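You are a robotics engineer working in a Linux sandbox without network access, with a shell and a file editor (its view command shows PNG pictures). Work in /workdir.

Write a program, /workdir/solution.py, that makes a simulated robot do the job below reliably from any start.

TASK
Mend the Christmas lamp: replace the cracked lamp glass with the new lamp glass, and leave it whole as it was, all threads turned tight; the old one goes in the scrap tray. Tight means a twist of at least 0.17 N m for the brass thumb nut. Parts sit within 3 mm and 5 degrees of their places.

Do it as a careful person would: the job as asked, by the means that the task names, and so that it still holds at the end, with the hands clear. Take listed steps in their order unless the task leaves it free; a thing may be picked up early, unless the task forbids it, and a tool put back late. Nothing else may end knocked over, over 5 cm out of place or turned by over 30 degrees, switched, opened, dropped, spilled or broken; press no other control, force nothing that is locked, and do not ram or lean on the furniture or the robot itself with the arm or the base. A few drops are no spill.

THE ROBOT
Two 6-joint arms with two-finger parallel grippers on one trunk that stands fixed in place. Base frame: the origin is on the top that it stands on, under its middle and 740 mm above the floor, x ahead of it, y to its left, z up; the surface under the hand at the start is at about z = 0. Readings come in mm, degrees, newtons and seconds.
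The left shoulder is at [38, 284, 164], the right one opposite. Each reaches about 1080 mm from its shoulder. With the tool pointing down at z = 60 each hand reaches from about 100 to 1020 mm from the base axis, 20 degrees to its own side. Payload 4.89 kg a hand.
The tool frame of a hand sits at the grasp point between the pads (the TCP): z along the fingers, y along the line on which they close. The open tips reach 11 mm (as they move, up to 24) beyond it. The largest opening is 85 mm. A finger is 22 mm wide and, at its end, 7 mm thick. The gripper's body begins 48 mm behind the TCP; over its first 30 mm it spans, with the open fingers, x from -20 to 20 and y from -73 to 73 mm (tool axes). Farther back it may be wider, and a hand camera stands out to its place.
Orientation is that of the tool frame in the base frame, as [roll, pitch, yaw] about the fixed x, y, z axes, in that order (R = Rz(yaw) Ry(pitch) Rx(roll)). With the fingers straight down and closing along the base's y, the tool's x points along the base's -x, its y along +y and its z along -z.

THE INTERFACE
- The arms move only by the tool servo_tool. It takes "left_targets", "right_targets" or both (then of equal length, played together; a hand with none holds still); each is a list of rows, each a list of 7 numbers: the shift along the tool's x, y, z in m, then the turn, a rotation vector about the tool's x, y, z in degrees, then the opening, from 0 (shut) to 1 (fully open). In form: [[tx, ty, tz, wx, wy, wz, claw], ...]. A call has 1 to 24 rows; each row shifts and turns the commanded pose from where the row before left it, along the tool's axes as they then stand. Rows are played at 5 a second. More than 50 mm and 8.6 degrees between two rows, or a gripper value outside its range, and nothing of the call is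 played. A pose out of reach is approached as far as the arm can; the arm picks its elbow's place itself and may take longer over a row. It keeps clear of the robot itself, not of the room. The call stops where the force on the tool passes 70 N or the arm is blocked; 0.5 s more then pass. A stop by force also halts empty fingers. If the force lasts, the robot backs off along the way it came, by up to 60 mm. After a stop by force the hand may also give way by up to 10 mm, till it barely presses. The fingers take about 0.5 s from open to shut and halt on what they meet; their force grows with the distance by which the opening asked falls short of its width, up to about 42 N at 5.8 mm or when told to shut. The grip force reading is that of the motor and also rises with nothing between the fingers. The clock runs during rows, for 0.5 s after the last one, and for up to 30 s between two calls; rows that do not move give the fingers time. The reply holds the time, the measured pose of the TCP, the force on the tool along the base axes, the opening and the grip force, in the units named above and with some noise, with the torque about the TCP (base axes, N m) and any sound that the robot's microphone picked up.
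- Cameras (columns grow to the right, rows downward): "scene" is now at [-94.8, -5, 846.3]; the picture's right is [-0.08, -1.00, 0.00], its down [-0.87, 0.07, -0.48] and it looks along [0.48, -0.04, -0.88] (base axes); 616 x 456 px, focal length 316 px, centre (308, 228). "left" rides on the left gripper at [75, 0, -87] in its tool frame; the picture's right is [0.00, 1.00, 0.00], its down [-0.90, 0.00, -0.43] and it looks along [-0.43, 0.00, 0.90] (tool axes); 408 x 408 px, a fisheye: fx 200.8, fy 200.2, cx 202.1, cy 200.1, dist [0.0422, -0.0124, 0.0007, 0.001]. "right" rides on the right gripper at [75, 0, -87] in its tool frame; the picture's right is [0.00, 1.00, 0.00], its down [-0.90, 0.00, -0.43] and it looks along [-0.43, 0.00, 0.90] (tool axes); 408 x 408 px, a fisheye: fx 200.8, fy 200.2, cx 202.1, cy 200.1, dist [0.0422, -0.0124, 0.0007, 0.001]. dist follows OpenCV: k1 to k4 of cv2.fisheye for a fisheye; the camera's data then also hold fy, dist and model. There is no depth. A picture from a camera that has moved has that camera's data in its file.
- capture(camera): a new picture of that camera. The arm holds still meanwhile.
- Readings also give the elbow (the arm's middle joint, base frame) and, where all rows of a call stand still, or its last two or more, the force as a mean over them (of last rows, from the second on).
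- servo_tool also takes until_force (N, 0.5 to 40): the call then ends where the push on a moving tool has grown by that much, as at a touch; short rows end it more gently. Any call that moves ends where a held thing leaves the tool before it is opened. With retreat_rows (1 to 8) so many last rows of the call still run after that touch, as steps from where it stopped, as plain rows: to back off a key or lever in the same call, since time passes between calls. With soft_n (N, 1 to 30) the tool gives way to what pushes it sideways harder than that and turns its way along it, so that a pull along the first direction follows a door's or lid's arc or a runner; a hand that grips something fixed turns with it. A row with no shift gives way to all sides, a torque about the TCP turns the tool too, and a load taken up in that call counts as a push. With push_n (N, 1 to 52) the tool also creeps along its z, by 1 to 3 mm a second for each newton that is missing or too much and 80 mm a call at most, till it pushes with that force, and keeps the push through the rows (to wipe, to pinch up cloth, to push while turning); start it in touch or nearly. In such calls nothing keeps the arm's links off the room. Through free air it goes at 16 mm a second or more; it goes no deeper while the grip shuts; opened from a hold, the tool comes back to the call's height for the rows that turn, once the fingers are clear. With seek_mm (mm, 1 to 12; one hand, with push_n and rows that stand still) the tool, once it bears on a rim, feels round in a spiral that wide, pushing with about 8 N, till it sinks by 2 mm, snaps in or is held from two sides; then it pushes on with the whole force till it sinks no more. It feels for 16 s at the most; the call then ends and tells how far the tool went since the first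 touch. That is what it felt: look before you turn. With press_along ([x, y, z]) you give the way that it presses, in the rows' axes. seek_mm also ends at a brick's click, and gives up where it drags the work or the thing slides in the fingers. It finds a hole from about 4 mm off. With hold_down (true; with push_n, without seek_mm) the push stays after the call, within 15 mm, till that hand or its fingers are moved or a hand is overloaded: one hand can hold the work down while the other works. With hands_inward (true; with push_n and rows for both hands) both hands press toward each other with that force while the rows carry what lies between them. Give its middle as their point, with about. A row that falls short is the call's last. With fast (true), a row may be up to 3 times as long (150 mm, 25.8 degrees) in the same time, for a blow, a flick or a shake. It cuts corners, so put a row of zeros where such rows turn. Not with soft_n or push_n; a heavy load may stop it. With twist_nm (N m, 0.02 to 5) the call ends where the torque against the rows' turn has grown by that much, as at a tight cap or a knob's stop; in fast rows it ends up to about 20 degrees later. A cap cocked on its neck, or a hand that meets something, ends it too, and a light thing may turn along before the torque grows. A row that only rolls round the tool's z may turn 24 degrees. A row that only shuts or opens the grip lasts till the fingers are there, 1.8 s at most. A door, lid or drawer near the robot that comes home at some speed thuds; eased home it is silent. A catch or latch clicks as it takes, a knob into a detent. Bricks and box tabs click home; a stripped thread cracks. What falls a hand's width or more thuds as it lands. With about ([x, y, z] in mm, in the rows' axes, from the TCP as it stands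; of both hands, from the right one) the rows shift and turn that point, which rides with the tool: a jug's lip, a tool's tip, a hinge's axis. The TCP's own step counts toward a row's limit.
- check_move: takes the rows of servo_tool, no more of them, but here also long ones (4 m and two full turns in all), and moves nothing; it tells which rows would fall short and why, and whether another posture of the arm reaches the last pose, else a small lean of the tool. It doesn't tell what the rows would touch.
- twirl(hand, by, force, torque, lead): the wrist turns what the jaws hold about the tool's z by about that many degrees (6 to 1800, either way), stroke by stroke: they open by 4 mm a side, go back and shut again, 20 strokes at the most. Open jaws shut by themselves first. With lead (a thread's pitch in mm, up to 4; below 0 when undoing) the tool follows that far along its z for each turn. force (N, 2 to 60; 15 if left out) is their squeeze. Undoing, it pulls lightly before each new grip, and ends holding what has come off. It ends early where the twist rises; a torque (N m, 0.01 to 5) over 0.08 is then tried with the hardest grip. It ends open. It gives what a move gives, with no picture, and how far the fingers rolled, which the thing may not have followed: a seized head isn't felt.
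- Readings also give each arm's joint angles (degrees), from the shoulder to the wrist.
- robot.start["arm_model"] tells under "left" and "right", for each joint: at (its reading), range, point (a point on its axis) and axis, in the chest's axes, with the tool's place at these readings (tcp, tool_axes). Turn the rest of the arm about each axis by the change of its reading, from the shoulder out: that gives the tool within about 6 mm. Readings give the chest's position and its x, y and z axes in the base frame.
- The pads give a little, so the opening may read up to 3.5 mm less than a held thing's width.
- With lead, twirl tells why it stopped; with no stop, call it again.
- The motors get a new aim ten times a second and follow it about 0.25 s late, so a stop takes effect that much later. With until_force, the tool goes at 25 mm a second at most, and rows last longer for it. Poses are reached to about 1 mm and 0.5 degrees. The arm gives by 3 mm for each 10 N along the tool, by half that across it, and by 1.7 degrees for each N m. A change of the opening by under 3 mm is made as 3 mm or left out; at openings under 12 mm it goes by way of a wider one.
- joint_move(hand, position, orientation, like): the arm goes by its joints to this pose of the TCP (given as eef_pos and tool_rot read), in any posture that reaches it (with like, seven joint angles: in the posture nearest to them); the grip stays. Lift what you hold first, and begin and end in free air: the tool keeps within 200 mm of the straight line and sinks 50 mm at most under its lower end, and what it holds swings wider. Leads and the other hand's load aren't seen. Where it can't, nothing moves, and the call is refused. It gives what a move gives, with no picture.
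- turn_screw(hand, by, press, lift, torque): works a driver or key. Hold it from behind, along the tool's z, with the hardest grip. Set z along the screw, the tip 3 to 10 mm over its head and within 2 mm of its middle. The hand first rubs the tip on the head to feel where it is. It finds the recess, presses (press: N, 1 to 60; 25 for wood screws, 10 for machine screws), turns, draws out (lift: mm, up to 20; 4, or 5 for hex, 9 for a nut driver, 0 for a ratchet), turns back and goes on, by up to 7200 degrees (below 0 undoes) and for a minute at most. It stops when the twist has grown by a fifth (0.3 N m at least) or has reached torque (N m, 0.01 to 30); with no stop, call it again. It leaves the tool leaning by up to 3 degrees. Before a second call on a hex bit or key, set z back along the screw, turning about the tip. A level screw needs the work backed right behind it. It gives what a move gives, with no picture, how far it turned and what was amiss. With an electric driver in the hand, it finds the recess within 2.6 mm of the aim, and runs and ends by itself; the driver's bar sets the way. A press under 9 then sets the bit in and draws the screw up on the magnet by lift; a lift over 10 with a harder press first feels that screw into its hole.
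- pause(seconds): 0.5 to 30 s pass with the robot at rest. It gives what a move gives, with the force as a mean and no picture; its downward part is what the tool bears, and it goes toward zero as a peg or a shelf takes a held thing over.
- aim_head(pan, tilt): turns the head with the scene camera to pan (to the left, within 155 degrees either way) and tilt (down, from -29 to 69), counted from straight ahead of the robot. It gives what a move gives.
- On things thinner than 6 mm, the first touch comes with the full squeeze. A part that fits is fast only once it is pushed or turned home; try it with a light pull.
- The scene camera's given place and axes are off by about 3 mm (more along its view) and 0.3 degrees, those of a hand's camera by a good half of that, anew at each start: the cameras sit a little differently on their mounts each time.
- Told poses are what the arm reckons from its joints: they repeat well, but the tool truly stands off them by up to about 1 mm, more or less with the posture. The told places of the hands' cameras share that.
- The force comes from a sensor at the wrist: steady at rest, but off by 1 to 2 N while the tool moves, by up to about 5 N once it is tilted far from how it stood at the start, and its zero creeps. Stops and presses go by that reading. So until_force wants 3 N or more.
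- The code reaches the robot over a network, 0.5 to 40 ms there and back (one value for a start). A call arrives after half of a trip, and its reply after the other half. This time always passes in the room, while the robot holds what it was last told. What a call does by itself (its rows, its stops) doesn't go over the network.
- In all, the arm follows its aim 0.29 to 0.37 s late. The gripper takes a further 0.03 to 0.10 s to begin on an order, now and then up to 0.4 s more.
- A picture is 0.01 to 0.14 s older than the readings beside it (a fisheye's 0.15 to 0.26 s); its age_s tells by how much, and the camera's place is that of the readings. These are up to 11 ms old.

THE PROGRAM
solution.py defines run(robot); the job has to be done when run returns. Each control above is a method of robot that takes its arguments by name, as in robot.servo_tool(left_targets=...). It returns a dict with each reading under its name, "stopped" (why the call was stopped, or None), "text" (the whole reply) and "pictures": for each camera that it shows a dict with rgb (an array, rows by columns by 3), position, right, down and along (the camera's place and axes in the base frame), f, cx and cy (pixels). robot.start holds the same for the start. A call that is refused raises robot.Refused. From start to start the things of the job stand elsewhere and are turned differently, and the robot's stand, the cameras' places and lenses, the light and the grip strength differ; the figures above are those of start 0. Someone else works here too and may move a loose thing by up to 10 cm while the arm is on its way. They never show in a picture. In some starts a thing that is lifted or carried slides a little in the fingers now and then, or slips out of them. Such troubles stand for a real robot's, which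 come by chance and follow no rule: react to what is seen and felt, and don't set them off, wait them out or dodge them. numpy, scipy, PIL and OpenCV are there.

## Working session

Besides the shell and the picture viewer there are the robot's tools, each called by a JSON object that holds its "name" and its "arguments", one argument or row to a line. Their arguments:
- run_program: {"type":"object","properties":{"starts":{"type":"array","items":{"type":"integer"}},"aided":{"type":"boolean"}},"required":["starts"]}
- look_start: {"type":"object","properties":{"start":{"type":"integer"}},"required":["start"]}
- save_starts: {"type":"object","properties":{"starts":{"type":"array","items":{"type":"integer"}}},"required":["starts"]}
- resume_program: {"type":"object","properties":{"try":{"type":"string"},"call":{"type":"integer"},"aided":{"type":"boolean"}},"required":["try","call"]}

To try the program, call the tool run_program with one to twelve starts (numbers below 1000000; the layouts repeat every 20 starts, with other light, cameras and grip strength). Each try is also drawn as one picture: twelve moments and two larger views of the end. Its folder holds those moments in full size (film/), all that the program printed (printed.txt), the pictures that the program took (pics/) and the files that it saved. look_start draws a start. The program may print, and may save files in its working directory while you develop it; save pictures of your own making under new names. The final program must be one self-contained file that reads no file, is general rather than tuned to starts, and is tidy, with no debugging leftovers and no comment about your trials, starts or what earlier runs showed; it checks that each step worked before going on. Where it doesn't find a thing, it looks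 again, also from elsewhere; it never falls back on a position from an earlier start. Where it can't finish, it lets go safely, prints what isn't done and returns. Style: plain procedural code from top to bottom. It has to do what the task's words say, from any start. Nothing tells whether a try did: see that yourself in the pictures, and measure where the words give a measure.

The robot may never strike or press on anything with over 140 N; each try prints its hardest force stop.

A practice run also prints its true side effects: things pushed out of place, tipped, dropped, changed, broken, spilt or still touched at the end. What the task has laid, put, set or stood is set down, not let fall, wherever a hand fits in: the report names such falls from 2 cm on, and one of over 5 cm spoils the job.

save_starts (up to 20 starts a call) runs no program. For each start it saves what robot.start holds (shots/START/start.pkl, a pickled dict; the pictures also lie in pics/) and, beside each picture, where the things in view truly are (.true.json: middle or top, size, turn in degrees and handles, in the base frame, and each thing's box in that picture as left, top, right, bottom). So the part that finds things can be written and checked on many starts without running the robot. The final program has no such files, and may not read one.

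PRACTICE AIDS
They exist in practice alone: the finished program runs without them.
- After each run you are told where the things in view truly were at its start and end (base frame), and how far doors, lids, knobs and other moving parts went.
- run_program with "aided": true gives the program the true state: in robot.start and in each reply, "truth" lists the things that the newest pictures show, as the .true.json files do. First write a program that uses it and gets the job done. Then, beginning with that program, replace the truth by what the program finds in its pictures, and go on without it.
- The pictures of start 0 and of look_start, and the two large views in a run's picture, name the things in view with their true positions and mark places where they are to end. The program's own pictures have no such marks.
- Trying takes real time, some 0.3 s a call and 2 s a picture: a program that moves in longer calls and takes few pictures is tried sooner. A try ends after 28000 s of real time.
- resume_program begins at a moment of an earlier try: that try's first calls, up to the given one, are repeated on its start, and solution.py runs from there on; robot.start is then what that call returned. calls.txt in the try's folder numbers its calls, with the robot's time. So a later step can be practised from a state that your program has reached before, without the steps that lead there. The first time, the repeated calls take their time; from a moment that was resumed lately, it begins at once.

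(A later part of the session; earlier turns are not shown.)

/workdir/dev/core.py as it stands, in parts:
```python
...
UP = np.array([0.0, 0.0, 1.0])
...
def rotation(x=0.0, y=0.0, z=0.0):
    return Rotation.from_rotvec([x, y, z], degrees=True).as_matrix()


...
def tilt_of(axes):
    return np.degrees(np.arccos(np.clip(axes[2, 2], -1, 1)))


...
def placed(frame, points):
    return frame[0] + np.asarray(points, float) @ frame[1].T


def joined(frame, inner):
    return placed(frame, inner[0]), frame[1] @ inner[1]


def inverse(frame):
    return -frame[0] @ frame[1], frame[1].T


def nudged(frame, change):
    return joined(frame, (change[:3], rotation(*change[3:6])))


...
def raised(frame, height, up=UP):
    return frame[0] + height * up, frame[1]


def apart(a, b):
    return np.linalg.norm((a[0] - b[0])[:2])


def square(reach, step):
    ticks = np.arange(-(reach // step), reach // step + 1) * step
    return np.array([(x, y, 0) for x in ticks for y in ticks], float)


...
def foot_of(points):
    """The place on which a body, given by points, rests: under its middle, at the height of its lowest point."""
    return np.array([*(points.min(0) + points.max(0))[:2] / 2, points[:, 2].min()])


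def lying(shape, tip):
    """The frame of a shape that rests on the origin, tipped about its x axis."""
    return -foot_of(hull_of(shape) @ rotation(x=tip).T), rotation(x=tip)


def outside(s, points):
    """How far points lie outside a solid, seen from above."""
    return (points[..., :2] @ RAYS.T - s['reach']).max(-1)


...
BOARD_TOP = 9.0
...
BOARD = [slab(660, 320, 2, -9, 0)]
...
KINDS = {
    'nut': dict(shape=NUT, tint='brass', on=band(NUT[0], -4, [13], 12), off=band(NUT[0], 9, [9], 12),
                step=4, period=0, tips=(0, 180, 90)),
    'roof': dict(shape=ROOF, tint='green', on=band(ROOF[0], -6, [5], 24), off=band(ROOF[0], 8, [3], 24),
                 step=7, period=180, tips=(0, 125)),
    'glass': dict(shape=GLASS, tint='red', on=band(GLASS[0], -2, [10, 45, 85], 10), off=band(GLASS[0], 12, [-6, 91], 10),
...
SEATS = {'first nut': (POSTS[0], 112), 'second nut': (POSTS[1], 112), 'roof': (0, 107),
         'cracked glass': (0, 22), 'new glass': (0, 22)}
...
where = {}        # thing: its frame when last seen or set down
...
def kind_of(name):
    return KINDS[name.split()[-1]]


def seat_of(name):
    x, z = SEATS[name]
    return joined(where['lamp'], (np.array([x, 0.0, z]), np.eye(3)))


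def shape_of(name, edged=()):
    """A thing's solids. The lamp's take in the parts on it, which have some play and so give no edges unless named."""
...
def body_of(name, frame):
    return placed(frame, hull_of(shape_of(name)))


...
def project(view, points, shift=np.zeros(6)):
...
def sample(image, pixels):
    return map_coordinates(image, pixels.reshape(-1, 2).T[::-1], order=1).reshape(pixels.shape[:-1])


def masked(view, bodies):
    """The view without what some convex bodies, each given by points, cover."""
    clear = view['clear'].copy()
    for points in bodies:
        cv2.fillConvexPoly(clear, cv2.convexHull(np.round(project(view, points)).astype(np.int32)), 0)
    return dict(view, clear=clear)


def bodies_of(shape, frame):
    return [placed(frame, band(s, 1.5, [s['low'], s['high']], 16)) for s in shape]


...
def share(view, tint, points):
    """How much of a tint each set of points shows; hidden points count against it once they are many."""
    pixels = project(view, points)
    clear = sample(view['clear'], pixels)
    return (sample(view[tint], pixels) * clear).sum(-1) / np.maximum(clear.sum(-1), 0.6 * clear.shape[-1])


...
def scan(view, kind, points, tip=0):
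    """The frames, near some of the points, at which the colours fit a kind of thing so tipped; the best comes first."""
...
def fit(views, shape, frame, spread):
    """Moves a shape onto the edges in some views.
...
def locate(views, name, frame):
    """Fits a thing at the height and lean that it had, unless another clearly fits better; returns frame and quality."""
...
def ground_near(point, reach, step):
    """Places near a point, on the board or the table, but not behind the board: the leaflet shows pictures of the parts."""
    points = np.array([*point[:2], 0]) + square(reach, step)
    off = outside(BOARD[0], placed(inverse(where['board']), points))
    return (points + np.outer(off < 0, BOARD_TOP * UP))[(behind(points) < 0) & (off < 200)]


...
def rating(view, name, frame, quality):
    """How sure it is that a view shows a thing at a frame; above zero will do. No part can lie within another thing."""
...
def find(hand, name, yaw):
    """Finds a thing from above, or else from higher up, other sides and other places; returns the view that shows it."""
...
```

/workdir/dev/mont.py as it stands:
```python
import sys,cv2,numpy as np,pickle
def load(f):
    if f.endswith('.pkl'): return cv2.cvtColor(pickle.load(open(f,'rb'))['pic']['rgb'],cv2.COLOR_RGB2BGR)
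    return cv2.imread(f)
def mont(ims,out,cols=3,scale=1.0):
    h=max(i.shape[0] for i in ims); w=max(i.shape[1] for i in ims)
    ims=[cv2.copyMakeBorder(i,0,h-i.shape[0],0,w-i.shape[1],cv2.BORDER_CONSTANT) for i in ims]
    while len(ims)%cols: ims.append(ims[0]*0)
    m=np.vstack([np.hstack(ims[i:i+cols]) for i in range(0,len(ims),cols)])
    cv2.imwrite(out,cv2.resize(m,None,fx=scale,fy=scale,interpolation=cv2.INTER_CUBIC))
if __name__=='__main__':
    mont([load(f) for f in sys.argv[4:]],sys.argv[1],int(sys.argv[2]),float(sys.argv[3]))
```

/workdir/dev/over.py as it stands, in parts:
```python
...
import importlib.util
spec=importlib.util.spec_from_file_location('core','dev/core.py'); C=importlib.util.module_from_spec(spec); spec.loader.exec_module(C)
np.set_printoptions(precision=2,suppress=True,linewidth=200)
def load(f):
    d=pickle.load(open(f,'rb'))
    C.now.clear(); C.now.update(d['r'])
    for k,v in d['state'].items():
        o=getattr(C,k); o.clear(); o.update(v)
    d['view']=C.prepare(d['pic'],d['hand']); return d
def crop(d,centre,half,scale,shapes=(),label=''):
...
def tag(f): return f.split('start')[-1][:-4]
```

View /workdir/pics/a.png

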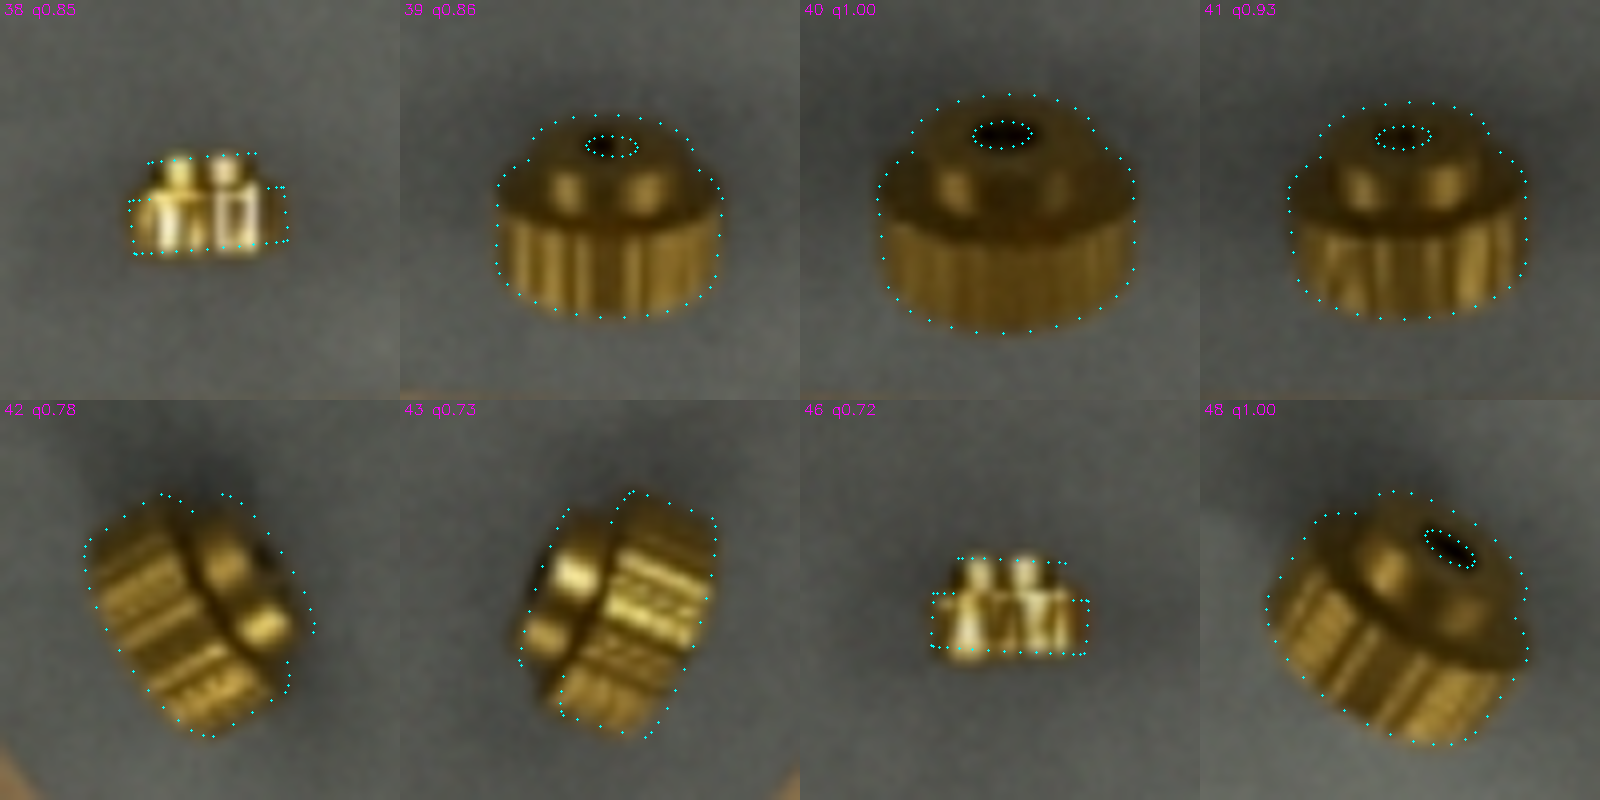

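```bash
cd /workdir && cat > dev/t11.py <<'E'
import sys,time; sys.path.insert(0,'dev')
from over import *
rows=[];ims=[]
for f in sorted(glob.glob('runs/014_start*/*.pkl')+glob.glob('runs/015_start[0345]/*.pkl')):
    d=pickle.load(open(f,'rb'))
    if d['r'][d['hand']+'_eef_pos'][2]<150: continue
    ts=[t for t in d['truth'] if 'nut' in t['name'] and t['centre'][2]<25]
    if not ts: continue
    A=load(f); v=A['view']
    for t in ts:
        c=np.array(t['centre'],float); r=np.hypot(*(c-v['frame'][0])[:2])
        fr=np.array([*c[:2],9.]),np.eye(3); P=C.placed(fr,C.KINDS['nut']['on'])
        px=C.project(v,P)
        if r>170 or C.sample(v['clear'],px).min()<1: continue
        sh=C.share(v,'brass',P); off=C.share(v,'brass',C.placed(fr,C.KINDS['nut']['off']))
        rgb=np.array([C.sample(A['pic']['rgb'][...,k].astype(float),px).mean() for k in range(3)])
        rows.append((sh-off,r,t['tilt'],C.sample(v['layers'][0],px).mean()/0.7,*rgb,tag(f)))
        if sh-off<0.6: ims.append(crop(A,c,20,5,[],'%.2f r%d'%(sh-off,r)))
rows.sort()
print(len(rows),np.percentile([r[0] for r in rows],[1,5,10,25,50]))
for r in rows[:30:2]: print(np.array(r[:-1]),r[-1])
if ims: mont(ims[:40],'pics/a.png',8)
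E
python3 dev/t11.py
```

```text
403 [-0.05  0.01  0.16  0.89  1.  ]
[ -0.17 114.02 180.     0.46  44.46  64.98  51.96] 0/087_mend_drops
[ -0.17 118.05 180.     0.51  43.04  64.96  51.36] 0/089_mend_drops
[ -0.05 146.42  90.     0.53  38.04  49.16  40.29] 3/069_mend_take
[ -0.05 147.    90.     0.53  40.89  52.52  43.05] 3/071_mend_take
[ -0.04 147.06  90.     0.53  39.18  49.99  41.02] 3/077_mend_take
[ -0.02 146.71  90.     0.53  40.64  52.15  42.87] 3/075_mend_take
[  0.    27.3  180.     0.45  37.52  60.15  46.73] 0/077_mend_drops
[  0.    77.68 180.     0.46  38.26  59.76  46.21] 0/084_take_find
[  0.   161.13   0.     2.16 254.52 253.99 222.27] 16/035_take_find
[  0.   165.81   0.     0.49  42.36  61.    48.61] 19/038_put_on_lamp_find
[  0.   162.08   0.     2.29 226.36 225.3  182.12] 19/021_transfer_put_aside
[  0.04  84.6  180.     0.55  55.97  72.96  52.  ] 0/092_mend_drops
[  0.06 152.44   0.     1.72 254.93 253.87 158.46] 12/040_transfer_put_on_lamp
[  0.09 149.49 180.     0.38  33.59  39.3   20.37] 3/079_mend_take
[  0.1  149.17 180.     0.4   37.64  42.85  22.44] 3/065_mend_take
```

View /workdir/pics/a.png

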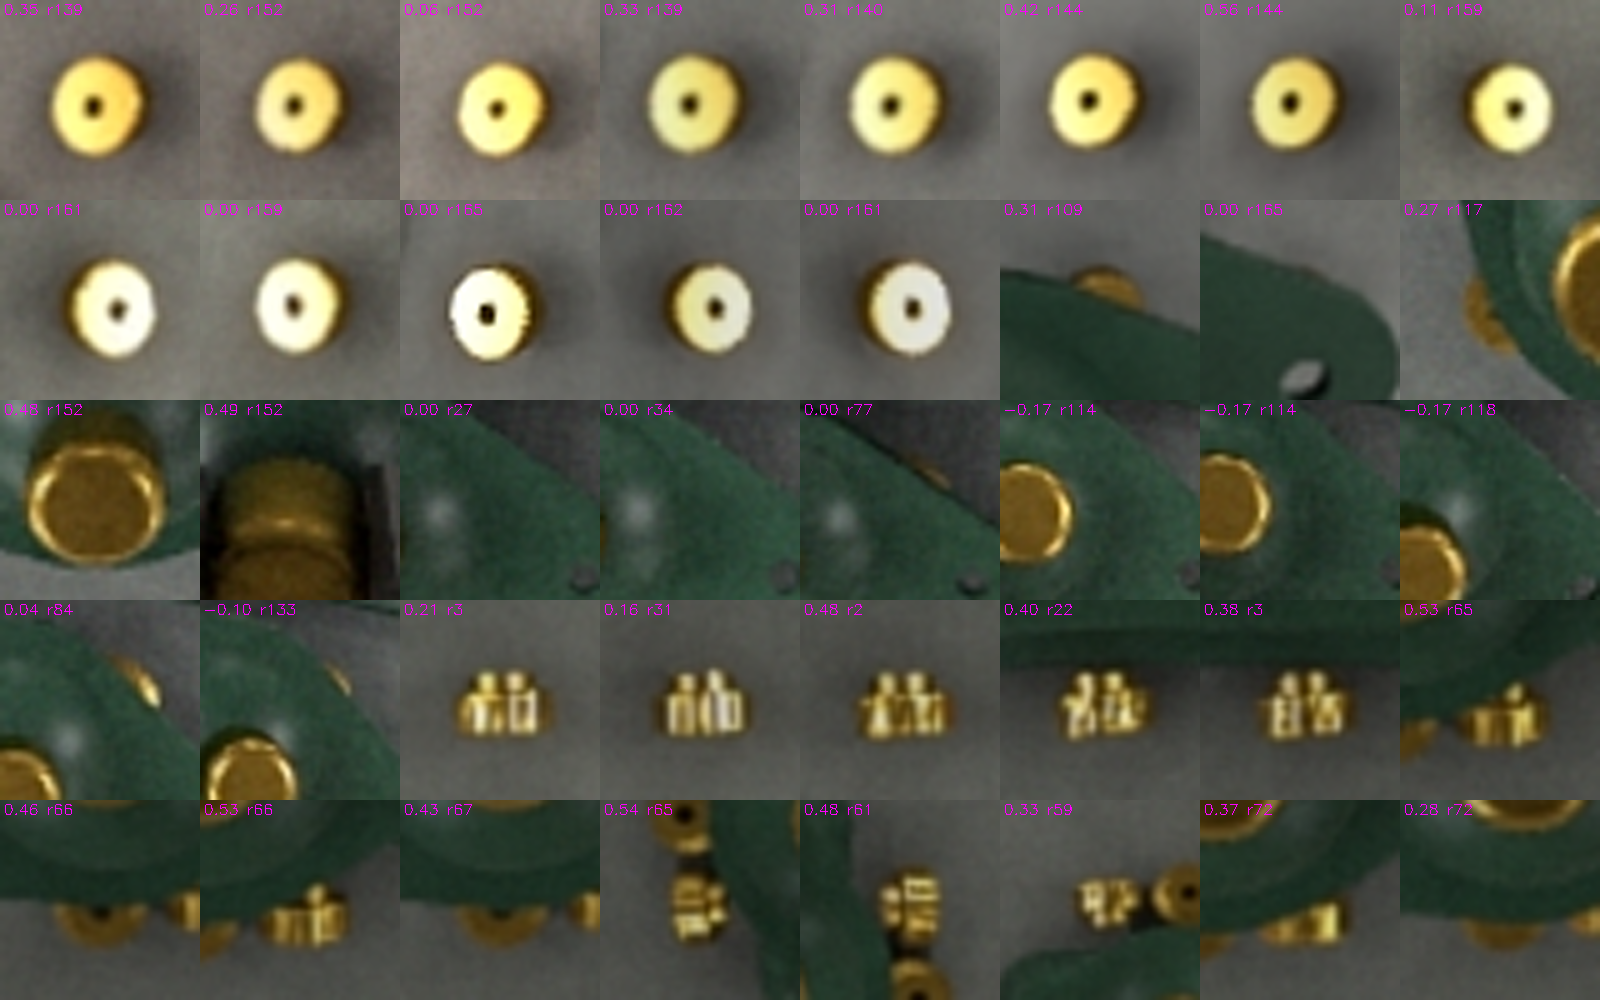

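```bash
cd /workdir && cat > dev/ed.py <<'E'
class Ed:
    def __init__(s,f='dev/core.py'): s.f=f; s.s=open(f).read()
    def rep(s,a,b,n=1):
        assert s.s.count(a)>=1,a
        assert n==0 or s.s.count(a)==n,(a,s.s.count(a))
        s.s=s.s.replace(a,b)
    def block(s,start,end,new):
        i=s.s.index(start); j=s.s.index(end,i+1) if end else len(s.s)
        s.s=s.s[:i]+new+s.s[j:]
    def save(s):
        open(s.f,'w').write(s.s); compile(s.s,s.f,'exec')
E
python3 - <<'E'
import sys; sys.path.insert(0,'dev')
from ed import Ed
e=Ed()
e.rep("""    coloured = 12 * np.hypot(warm, yellow)
""","""    coloured = 12 * np.hypot(warm, yellow)
    gleam = (cv2.morphologyEx(light, cv2.MORPH_TOPHAT, np.ones((25, 25))) - 0.4) / 0.2
""")
e.rep("brass=np.minimum(yellow - 0.17, warm + 0.03) / 0.12, grey","brass=np.maximum(np.minimum(yellow - 0.17, warm + 0.03) / 0.12, gleam), grey")
e.rep("""        if better > quality + 0.1:
            return loose, better
    return level, quality
""","""        if better > quality + 0.1 and not sunk(name, loose):
            return loose, better
    return level, 0.0 if sunk(name, level) else quality
""")
e.rep('''def standing(but=()):''','''def off_board(points):
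    return outside(BOARD[0], placed(inverse(where['board']), points))


def sunk(name, frame):
    """Whether a thing at a frame would reach into the board or the table."""
    body = body_of(name, frame)
    return (body[:, 2] - BOARD_TOP * (off_board(body) < -15)).min() < -1.5


def standing(but=()):''')
e.rep("""    off = outside(BOARD[0], placed(inverse(where['board']), points))
""","""    off = off_board(points)
""")
e.rep("-outside(BOARD[0], placed(inverse(where['board']), places[:, None] + body[::2] @ axes.T - foot)).max(1)","-off_board(places[:, None] + body[::2] @ axes.T - foot).max(1)")
e.save()
E
python3 dev/t11.py | head -3; python3 dev/t9.py; cat > dev/t12.py <<'E'
import sys,time; sys.path.insert(0,'dev')
from over import *
ims=[]
for s,n,name in ((0,93,'cracked glass'),(1,98,'cracked glass'),(4,115,'roof'),(5,57,'roof')):
    A=load(glob.glob('runs/015_start%d/%03d*'%(s,n))[0]); v=A['view']; k=C.kind_of(name)
    pts=C.ground_near(v['frame'][0],130,k['step'])
    for tip in k['tips']:
        for g in C.scan(v,k,pts,tip):
            fr,q=C.locate([v],name,g); print(s,n,tip,g[0],'%.2f'%q,C.rating(v,name,fr,q))
            ims.append(crop(A,g[0],100,2,[(C.shape_of(name),g,(255,255,0)),(C.shape_of(name),fr,(0,255,255))],'%d %d q%.2f'%(s,n,q)))
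mont(ims[:16],'pics/a.png',4)
E
python3 dev/t12.py
```

```text
403 [-0.07  0.02  0.36  0.98  1.  ]
[ -0.17 114.02 180.     0.46  44.46  64.98  51.96] 0/087_mend_drops
[ -0.17 118.05 180.     0.51  43.04  64.96  51.36] 0/089_mend_drops
0 78 79 roof true tilt 13 | spot True [-1.82  5.49 -2.73] 2 | id q 0.87 [-0.41  1.21  0.35] 12 t 0.7 0.0
0 93 94 cracked glass true tilt 70 | spot False [-20.21  16.54   2.5 ] 0 | id q 0.29 [-15.65  15.49   5.55] 5 t 0.3 1.7
1 88 89 roof true tilt 14 | spot True [ 3.39 -2.64 -2.79] 2 | id q 0.94 [ 0.56 -0.43 -0.71] 12 t 0.6 0.0
1 98 99 cracked glass true tilt 90 | spot False [-18.8   14.47  23.5 ] 0 | id q 0.19 [-19.08  13.43   8.92] 90 t 0.3 1.7
3 38 39 second nut true tilt 90 | spot True [-0.3  -0.39 -5.5 ] 180 | id q 0.85 [-0.16  0.17 -0.17] 90 t 0.4 1.2
3 38 40 second nut true tilt 90 | spot True [-0.3  -0.39 -5.5 ] 180 | id q 0.82 [-0.17 -0.04 -0.64] 90 t 0.3 1.2
3 46 48 second nut true tilt 90 | spot True [ 4.78 -0.56 -0.64] 90 | id q 0.80 [-0.4   0.26 -0.42] 88 t 0.4 1.2
3 54 56 second nut true tilt 90 | spot True [-44.58 -55.79 106.5 ] 0 | id q 0.00 [-44.58 -55.79 106.5 ] 0 t 0.8 0.1
4 120 121 cracked glass true tilt 90 | spot True [0.07 0.06 0.92] 90 | id q 0.71 [0.4  0.35 0.92] 90 t 0.3 1.5
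5 57 58 roof true tilt 125 | spot False [-19.77  13.87   0.5 ] 0 | id q 0.20 [-21.56  14.08   0.5 ] 0 t 0.6 1.7
5 63 64 cracked glass true tilt 95 | spot True [ 0.83  0.17 -3.08] 90 | id q 0.81 [ 0.42 -0.05 -1.28] 93 t 0.2 0.0
4 115 114 roof true tilt 125 | spot False [-19.17  14.92   0.5 ] 0 | id q 0.26 [-12.75  11.66  -0.2 ] 125 t 0.6 1.7
0 23 25 first nut true tilt 180 | spot True [-0.18  0.89 -0.5 ] 0 | id q 0.84 [-0.51  0.92 -0.5 ] 180 t 0.8 1.2
1 18 20 first nut true tilt 180 | spot True [-0.07 -0.7  -0.5 ] 0 | id q 0.84 [ 0.27 -0.77 -0.5 ] 180 t 0.3 1.2
1 23 25 first nut true tilt 180 | spot True [ 0.28  0.3  -0.5 ] 0 | id q 0.84 [ 0.09  0.41 -0.5 ] 180 t 0.8 1.2
1 28 30 first nut true tilt 180 | spot True [ 0.34 -0.16 -0.5 ] 0 | id q 0.81 [ 0.12 -0.24 -0.5 ] 180 t 0.4 1.2
1 33 35 first nut true tilt 180 | spot True [-0.31  0.28 -0.5 ] 0 | id q 0.84 [-0.14  0.07 -0.5 ] 180 t 0.4 1.2
1 38 40 first nut true tilt 180 | spot True [-0.4   0.48 -0.5 ] 0 | id q 0.81 [-0.12  0.36 -0.5 ] 180 t 0.4 1.3
1 43 45 first nut true tilt 180 | spot True [ 0.59 -0.59 -0.5 ] 0 | id q 0.81 [ 0.41 -0.47 -0.5 ] 180 t 0.8 1.3
2 28 30 first nut true tilt 180 | spot True [ 0.1   0.64 -0.5 ] 0 | id q 0.82 [ 0.4   0.63 -0.5 ] 180 t 0.3 1.2
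3 23 25 second nut true tilt 180 | spot True [-0.18 -0.57 -0.5 ] 0 | id q 0.81 [ 0.21 -0.78 -0.5 ] 180 t 0.7 1.2
3 28 30 second nut true tilt 180 | spot True [-0.08  0.28 -0.5 ] 0 | id q 0.84 [-0.06  0.48 -0.5 ] 180 t 0.6 1.2
5 38 40 first nut true tilt 180 | spot True [ 0.64 -0.02 -0.5 ] 0 | id q 0.80 [ 0.5  -0.36 -0.5 ] 180 t 0.6 1.2
5 43 45 first nut true tilt 180 | spot True [-0.19  0.64 -0.5 ] 0 | id q 0.91 [-0.21  0.68  0.6 ] 177 t 0.8 1.3
5 50 52 second nut true tilt 180 | spot True [-0.13  0.69 -0.5 ] 0 | id q 0.81 [-0.48  0.74 -0.5 ] 180 t 0.9 1.3
0 93 0 [ 402.57 -149.83    9.  ] 0.27 -0.2751908396946565
0 93 90 [ 395.71 -107.38   36.92] 0.64 0.08846153846153837
0 93 90 [ 368.45 -130.21   36.92] 0.27 -0.2807692307692308
0 93 90 [ 438.98 -165.71   36.92] 0.35 -0.19615384615384618
1 98 90 [90.28  8.25 27.92] 0.33 -0.21923076923076928
1 98 90 [ 39.71 -41.21  27.92] 0.46 -0.08846153846153848
4 115 0 [284.28 -25.58   9.  ] 0.44 -1
4 115 0 [ 254.95 -131.99    9.  ] 0.32 -1
4 115 0 [334.5  -65.37   9.  ] 0.23 -0.3214285714285715
4 115 125 [375.13 -78.17  38.98] 0.42 -0.13139534883720932
4 115 125 [254.82  -8.79  38.98] 0.54 -0.012962962962962954
4 115 125 [293.62 -36.5   38.98] 0.39 -0.15563380281690148
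4 115 125 [ 260.11 -131.83   38.98] 0.49 -0.058771929824561475
5 57 0 [301.57  26.54   9.  ] 0.45 -1
5 57 0 [302.42 -80.02   9.  ] 0.39 -1
5 57 0 [436.24 -22.61   9.  ] 0.21 -0.3719051462632639
5 57 125 [428.98 -26.55  38.98] 0.49 -0.06162790697674425
5 57 125 [293.8  -80.78  38.98] 0.52 -0.025409836065573788
5 57 125 [300.2   40.89  38.98] 0.49 -0.057462686567164245
5 57 125 [332.67 -62.23  38.98] 0.23 -0.32333333333333336
```

View /workdir/pics/a.png

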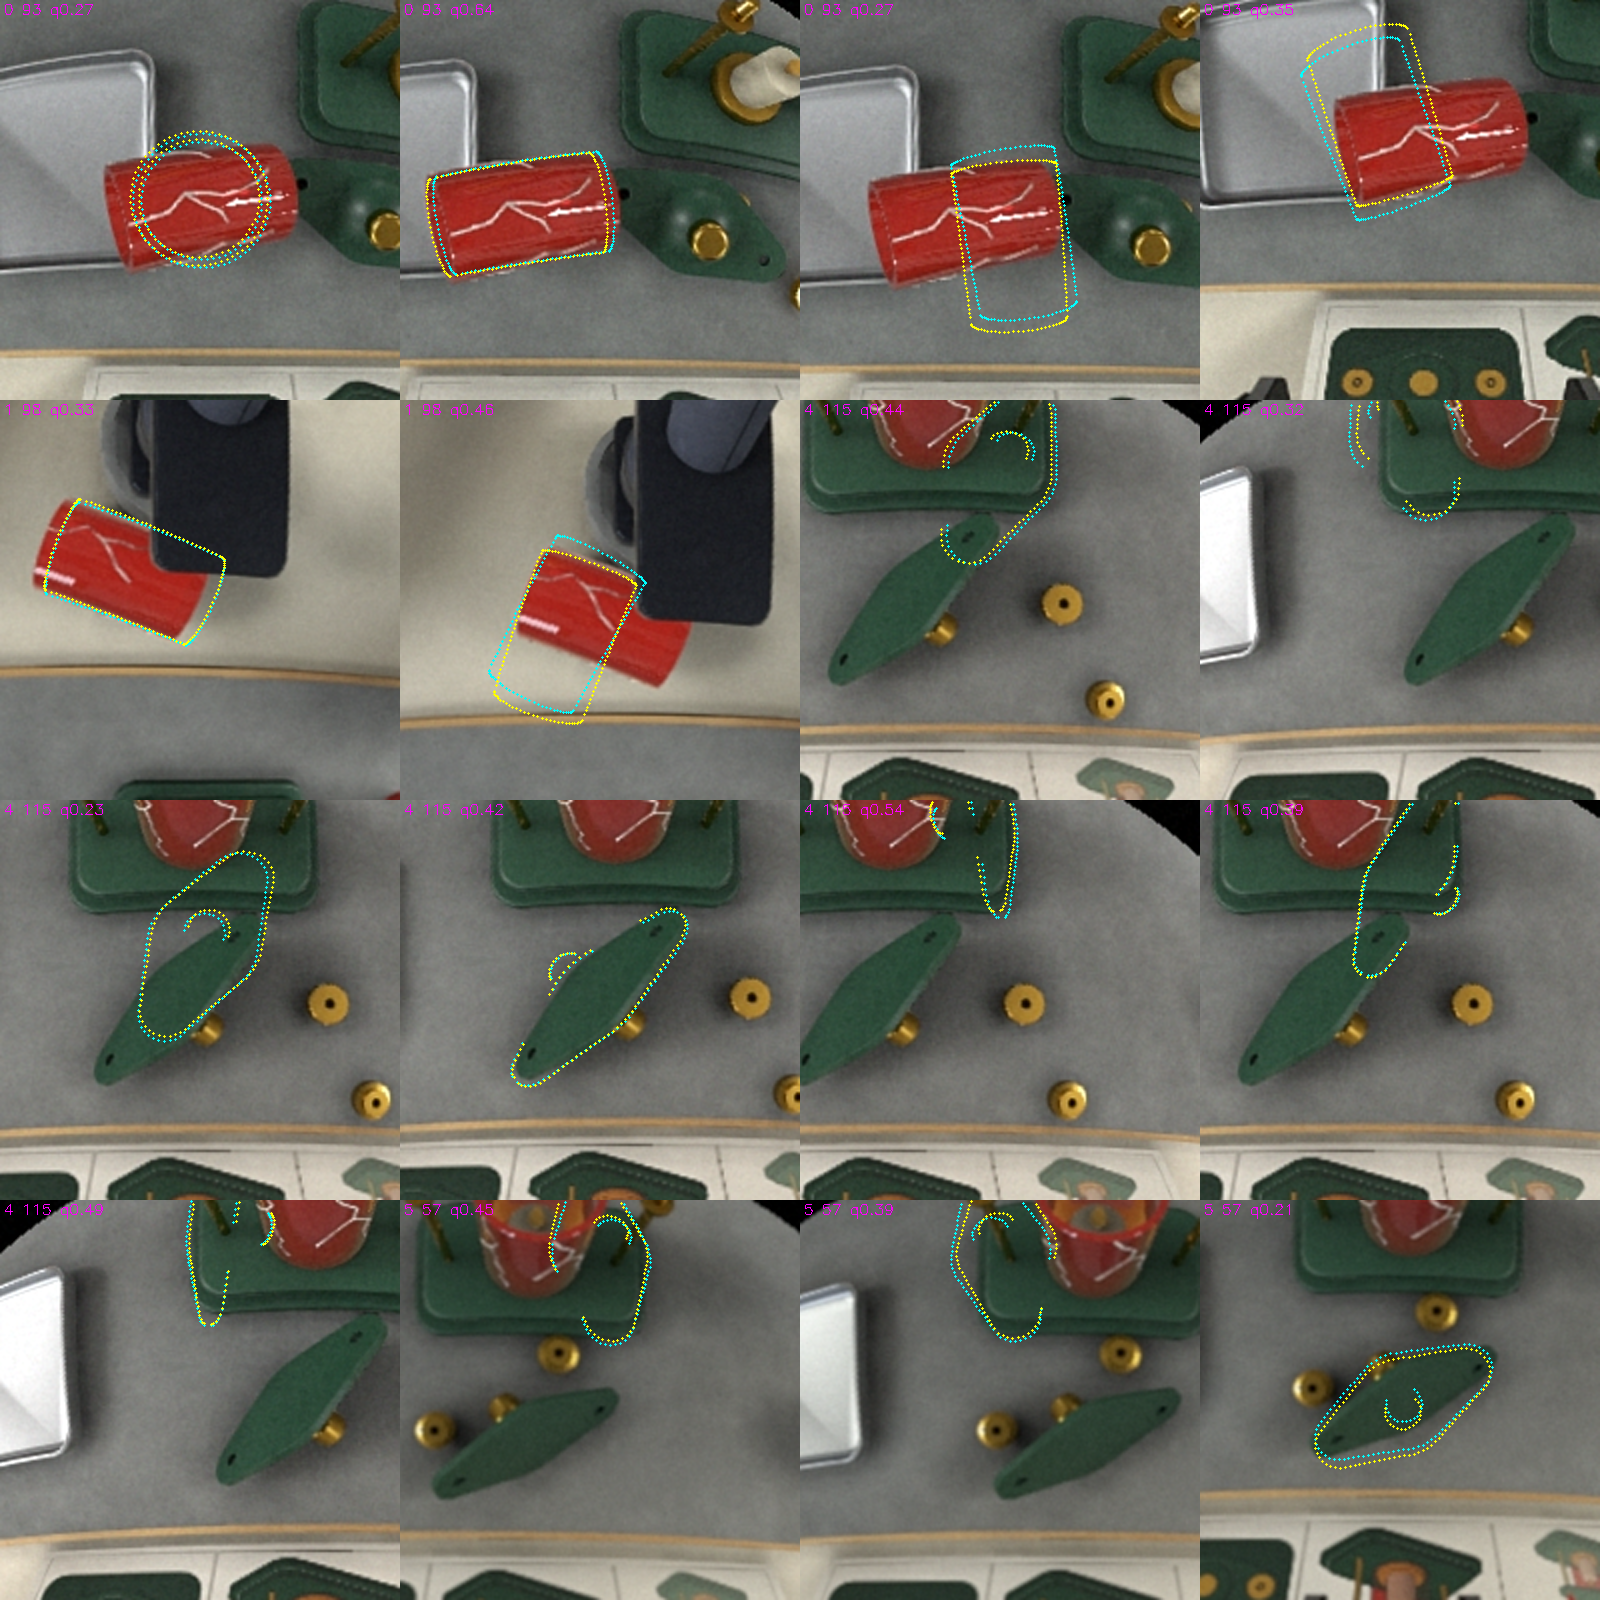

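```bash
cd /workdir && python3 - <<'E'
import sys; sys.path.insert(0,'dev')
from ed import Ed
e=Ed()
e.rep("tips=(0, 180, 90)","tips=(0, 180, 90, -90)")
e.rep("tips=(0, 125)","tips=(0, 125, -125)")
e.rep("period=360 if tip % 180 else kind['period'])","period=180 if tip % 180 else kind['period'])")
e.block("def sunk(","def standing(",'''def above_ground(name, frame):
    """A thing's frame, raised if it would reach into the board or the table."""
    body = body_of(name, frame)
    return raised(frame, max((BOARD_TOP * (off_board(body) < -15) - body[:, 2]).max(), 0))


''')
e.rep("def fit(views, shape, frame, spread):","def fit(views, shape, frame, spread, spans=(6, 4, 3, 2.5, 2, 2)):")
e.rep("    for span in (6, 4, 3, 2.5, 2, 2):\n","    for span in spans:\n")
e.block("def locate(","# ---------------------------------------------------------------- the arms",'''def locate(views, name, frame, rough=False):
    """Fits a thing at the height and lean that it had, unless another clearly fits better; returns frame and quality."""
    shape, level = shape_of(name), [5, 5, 0, 0, 0, 5]
    found, quality, _ = fit(views, shape, frame, level)
    if name in SEATS and quality < 0.9:
        frame = fit(views, shape, frame, [8, 8, 8, 10, 10, 15], (12, 9, 6, 4))[0] if rough else frame
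        frame = fit(views, shape, frame, [5, 5, 3, 3, 3, 5])[0]
        loose, better, _ = fit(views, shape, above_ground(name, frame), level, (3, 2, 2))
        if better > quality + 0.1:
            return loose, better
    return found, quality


def identify(views, name, frame):
    """Locates a loose part; unless it fits well, tries the other ways in which it could lie there."""
    kind, ground = kind_of(name), foot_of(body_of(name, frame))
    found, quality = locate(views, name, frame)
    if quality < 0.8:
        yaw = np.degrees(np.arctan2(frame[1][1, 0], frame[1][0, 0]))
        guesses = [raised(frame, height) for height in (0, 10, 20, -10, -20)]
        guesses += [joined((ground, rotation(z=yaw + turn)), lying(kind['shape'], tip))
                    for tip in kind['tips'] for turn in range(0, 180 if tip % 180 else 1, 30)]
        for guess in guesses:
            other, better = locate(views, name, above_ground(name, guess), rough=True)
            if better > quality + 0.05:
                found, quality = other, better
    return found, quality


''')
e.block("def spot(","def find(",'''def guesses_for(view, name, reach, tips):
    """Where the colours suggest a thing: within reach of its last place, between the other things, or on the lamp."""
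    kind = kind_of(name)
    others = [body for other in standing([name, 'tray']) for body in bodies_of(shape_of(other), where[other])]
    searches = [(masked(view, others) if name in SEATS else view, ground_near(where[name][0], reach, kind['step']))]
    if name in SEATS and apart(where[name], where['lamp']) < 110:
        searches += [(view, placed(where['lamp'], square(70, kind['step']) + height * UP)) for height in (22, 112)]
    return [frame for shown, points in searches for tip in tips for frame in scan(shown, kind, points, tip)]


def spot(view, name, reach, tipped=True):
    """Looks for a thing at its last place, or else about it, and notes where it is; returns whether it was found."""
    last = where[name]
    guesses = [last] + [raised(seat_of(name), lift) for lift in (0, 6, 14) if name in SEATS and apart(last, seat_of(name)) < 60]
    for rough in (False, True):
        guesses = guesses_for(view, name, reach, kind_of(name)['tips'] if tipped else [0]) if rough else guesses
        fits = [locate([view], name, guess, rough and tipped) for guess in guesses]
        ratings = [rating(view, name, *found) - 0.0002 * apart(found[0], last) for found in fits]
        if max(ratings, default=-1) > 0:
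            frame = fits[int(np.argmax(ratings))][0]
            turned_round = name == 'lamp' and frame[1][:, 0] @ last[1][:, 0] < 0
            where[name] = nudged(frame, [0, 0, 0, 0, 0, 180 * turned_round])
            return True
    return False


''')
e.save()
E
python3 dev/t9.py
```

```text
0 78 79 roof true tilt 13 | spot True [-0.22  1.12 -0.19] 12 | id q 0.83 [-0.29  1.18  0.43] 12 t 0.8 0.9
0 93 94 cracked glass true tilt 70 | spot False [-20.21  16.54   2.5 ] 0 | id q 0.30 [-15.25  17.5   26.12] 10 t 0.3 0.8
1 88 89 roof true tilt 14 | spot True [-0.01 -0.68 -0.42] 13 | id q 0.89 [ 0.28 -0.55 -0.42] 13 t 0.8 0.0
1 98 99 cracked glass true tilt 90 | spot False [-18.8   14.47  23.5 ] 0 | id q 0.19 [-19.08  13.43   8.92] 90 t 0.2 0.9
3 38 39 second nut true tilt 90 | spot True [-0.3  -0.39 -5.5 ] 180 | id q 0.85 [-0.15  0.14 -0.41] 92 t 0.5 0.9
3 38 40 second nut true tilt 90 | spot True [-0.3  -0.39 -5.5 ] 180 | id q 0.85 [-0.17 -0.03 -0.64] 90 t 0.5 0.9
3 46 48 second nut true tilt 90 | spot True [-0.67 -2.46  0.03] 96 | id q 0.75 [-0.88  0.22  0.03] 96 t 0.5 0.9
3 54 56 second nut true tilt 90 | spot True [-44.58 -55.79 106.5 ] 0 | id q 0.00 [-44.58 -55.79 106.5 ] 0 t 1.8 0.1
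4 120 121 cracked glass true tilt 90 | spot True [-0.19 -0.19  0.92] 90 | id q 0.75 [0.25 0.09 0.92] 90 t 0.2 0.8
5 57 58 roof true tilt 125 | spot True [ 1.07  1.   -0.02] 127 | id q 0.43 [ 3.04 -2.36  7.99] 122 t 1.0 0.9
5 63 64 cracked glass true tilt 95 | spot True [ 0.83  0.17 -3.08] 90 | id q 0.83 [ 0.41 -0.03 -1.02] 93 t 0.2 0.0
4 115 114 roof true tilt 125 | spot True [-0.91 -0.42 -0.04] 127 | id q 0.98 [-0.97 -0.28 -0.04] 127 t 1.0 0.0
0 23 25 first nut true tilt 180 | spot True [-0.18  0.89 -0.5 ] 0 | id q 0.84 [-0.45  0.93 -0.5 ] 180 t 1.4 0.9
1 18 20 first nut true tilt 180 | spot True [-0.07 -0.7  -0.5 ] 0 | id q 0.84 [ 0.26 -0.78 -0.5 ] 180 t 0.5 0.9
1 23 25 first nut true tilt 180 | spot True [0.05 0.29 1.9 ] 2 | id q 0.84 [0.87 0.36 1.61] 180 t 1.4 0.9
1 28 30 first nut true tilt 180 | spot True [ 0.34 -0.16 -0.5 ] 0 | id q 0.81 [ 0.17 -0.19 -0.5 ] 180 t 0.5 0.9
1 33 35 first nut true tilt 180 | spot True [-0.31  0.28 -0.5 ] 0 | id q 0.85 [-0.15  0.06 -0.5 ] 180 t 0.6 0.9
1 38 40 first nut true tilt 180 | spot True [-0.4   0.48 -0.5 ] 0 | id q 0.82 [-0.02  0.44 -0.5 ] 180 t 0.5 0.9
1 43 45 first nut true tilt 180 | spot True [ 0.59 -0.59 -0.5 ] 0 | id q 0.78 [ 0.33 -0.48 -0.5 ] 180 t 1.4 0.9
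2 28 30 first nut true tilt 180 | spot True [ 0.1   0.64 -0.5 ] 0 | id q 0.78 [-0.98  0.4  -2.91] 11 t 0.3 0.9
3 23 25 second nut true tilt 180 | spot True [-0.18 -0.57 -0.5 ] 0 | id q 0.82 [ 0.2  -0.74 -0.5 ] 180 t 1.1 0.9
3 28 30 second nut true tilt 180 | spot True [-0.08  0.28 -0.5 ] 0 | id q 0.81 [-0.1   0.53 -0.5 ] 180 t 1.1 0.9
5 38 40 first nut true tilt 180 | spot True [ 0.64 -0.02 -0.5 ] 0 | id q 0.78 [ 0.51 -0.36 -0.5 ] 180 t 0.5 0.9
5 43 45 first nut true tilt 180 | spot True [-0.11  0.4   1.7 ] 4 | id q 0.79 [2.1  0.42 0.94] 10 t 1.6 0.9
5 50 52 second nut true tilt 180 | spot True [-0.14  0.7  -0.5 ] 0 | id q 0.82 [-0.44  0.7  -0.5 ] 180 t 1.6 0.9
```

View /workdir/pics/a.png

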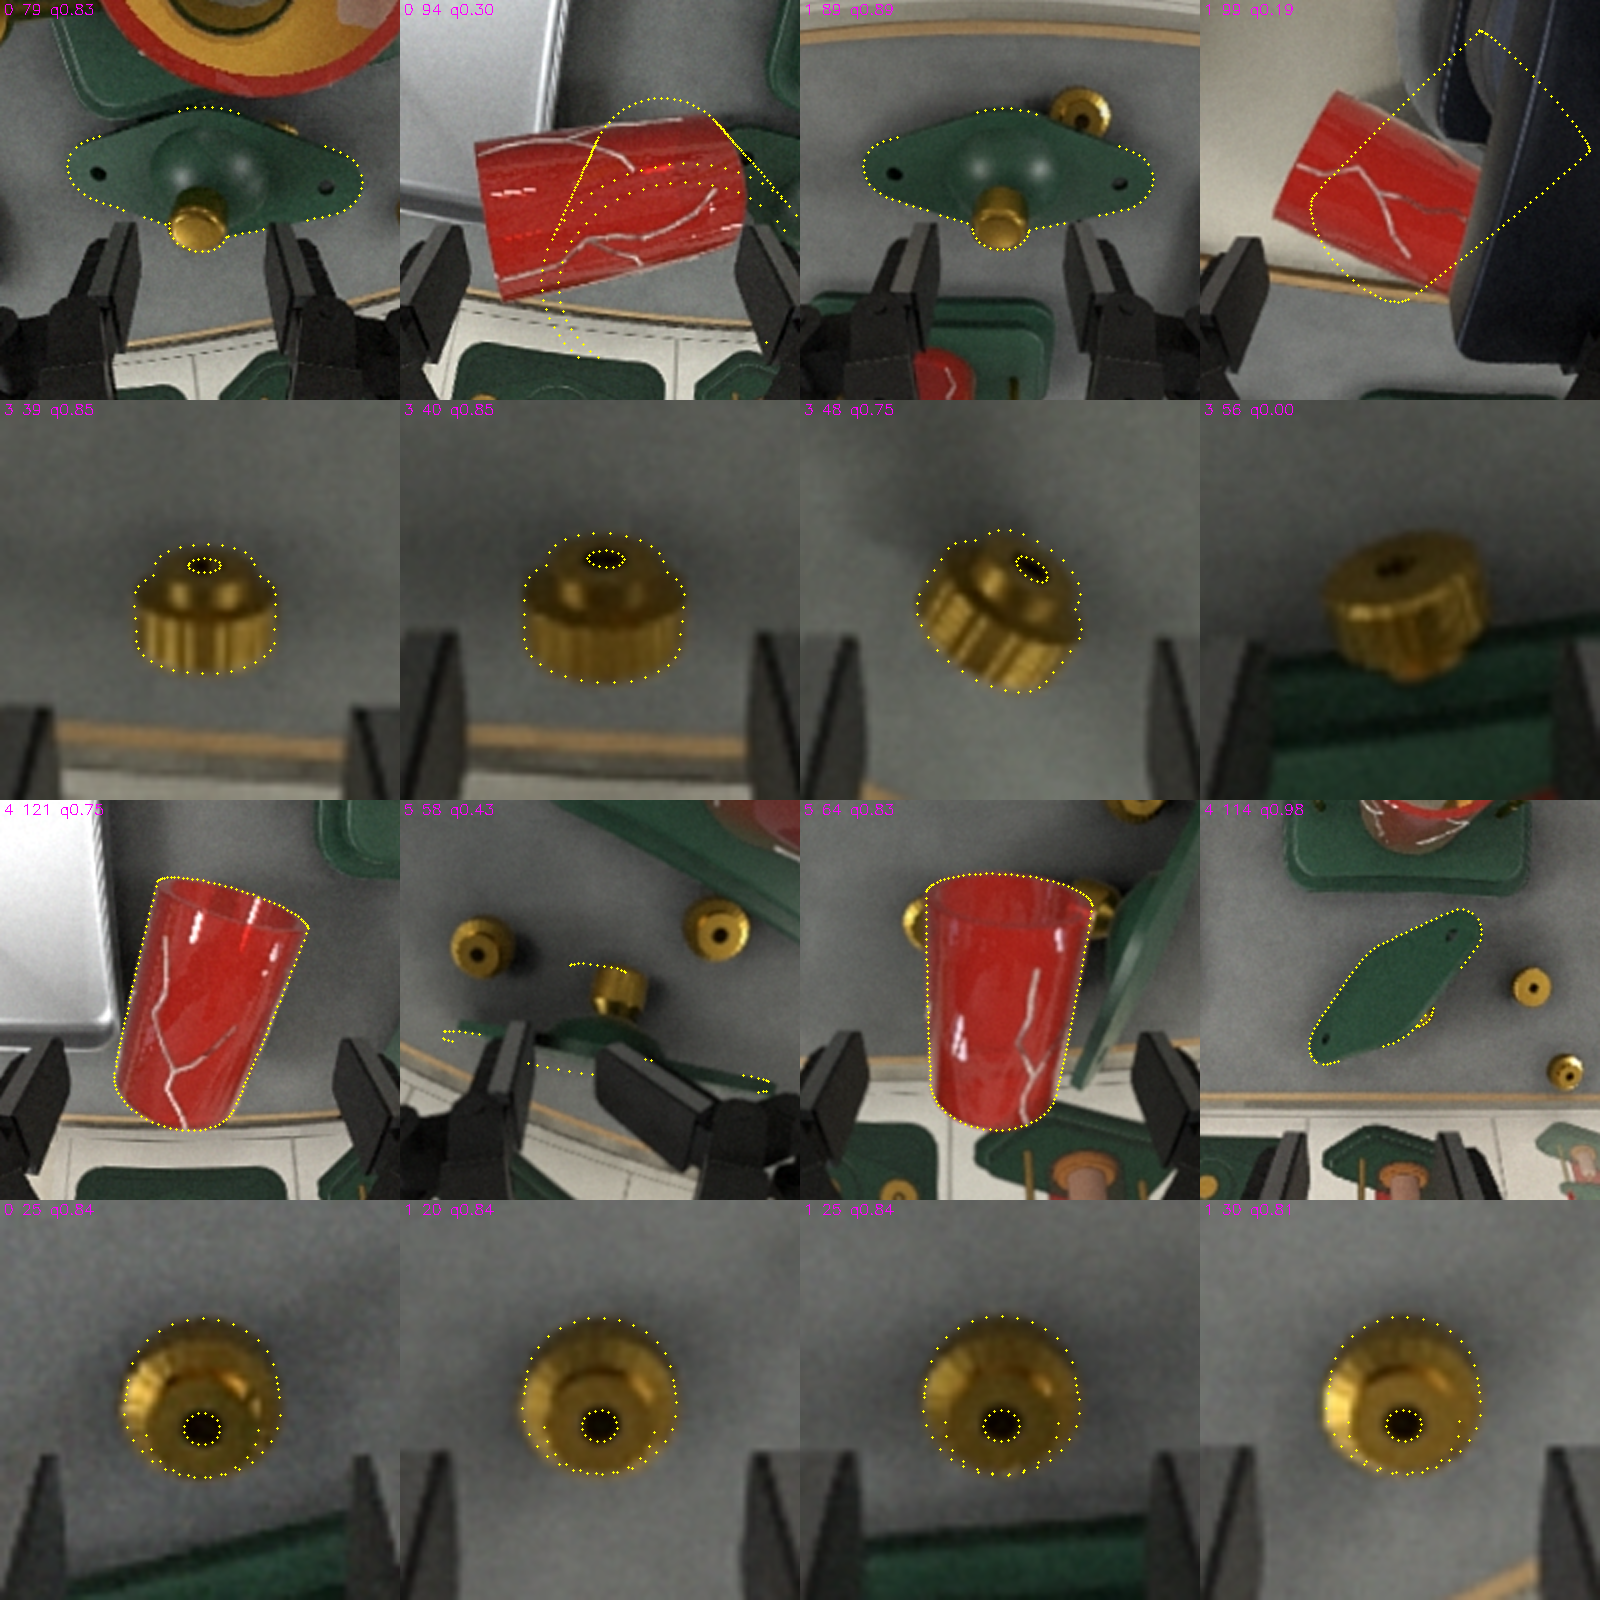

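```bash
cd /workdir && cat > dev/t12.py <<'E'
import sys,time; sys.path.insert(0,'dev')
from over import *
ims=[]
for s,n,name in ((0,93,'cracked glass'),(0,92,'cracked glass'),(1,98,'cracked glass'),(1,97,'cracked glass')):
    A=load(glob.glob('runs/015_start%d/%03d*'%(s,n))[0]); v=A['view']; k=C.kind_of(name)
    t=[t for t in A['truth'] if 'cracked' in t['name']][0]
    C.where[name]=np.array([t['centre'][0]-20,t['centre'][1]+15,9.]),np.eye(3)
    for g in C.guesses_for(v,name,130,k['tips']):
            fr,q=C.locate([v],name,g,True); print(s,n,g[0],'%.2f'%q,C.rating(v,name,fr,q),C.tilt_of(fr[1]))
            ims.append(crop(A,g[0],100,2,[(C.shape_of(name),g,(255,255,0)),(C.shape_of(name),fr,(0,255,255))],'%d %d q%.2f'%(s,n,q)))
mont(ims[:12],'pics/a.png',4)
E
python3 dev/t12.py
```

```text
0 93 [ 394.03 -106.24   36.92] 0.62 0.07307692307692304 89.99999999999999
0 93 [ 368.35 -127.04   36.92] 0.28 -0.2730769230769231 89.99999999999999
0 92 [ 400.11 -138.89    9.  ] 0.33 -0.2228971962616823 0.0
0 92 [ 395.41 -105.73   36.92] 0.54 -0.005882352941176561 89.99999999999999
0 92 [ 374.64 -176.61   36.92] 0.40 -0.14848484848484855 89.99999999999999
0 92 [388.91 -68.79  36.92] 0.52 -0.034848484848484906 89.99999999999999
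1 98 [ 47.5  -31.54  27.92] 0.46 -0.08846153846153848 87.62657494226858
1 98 [ 11.07 -26.78  27.92] 0.33 -0.21923076923076928 89.99999999999999
```

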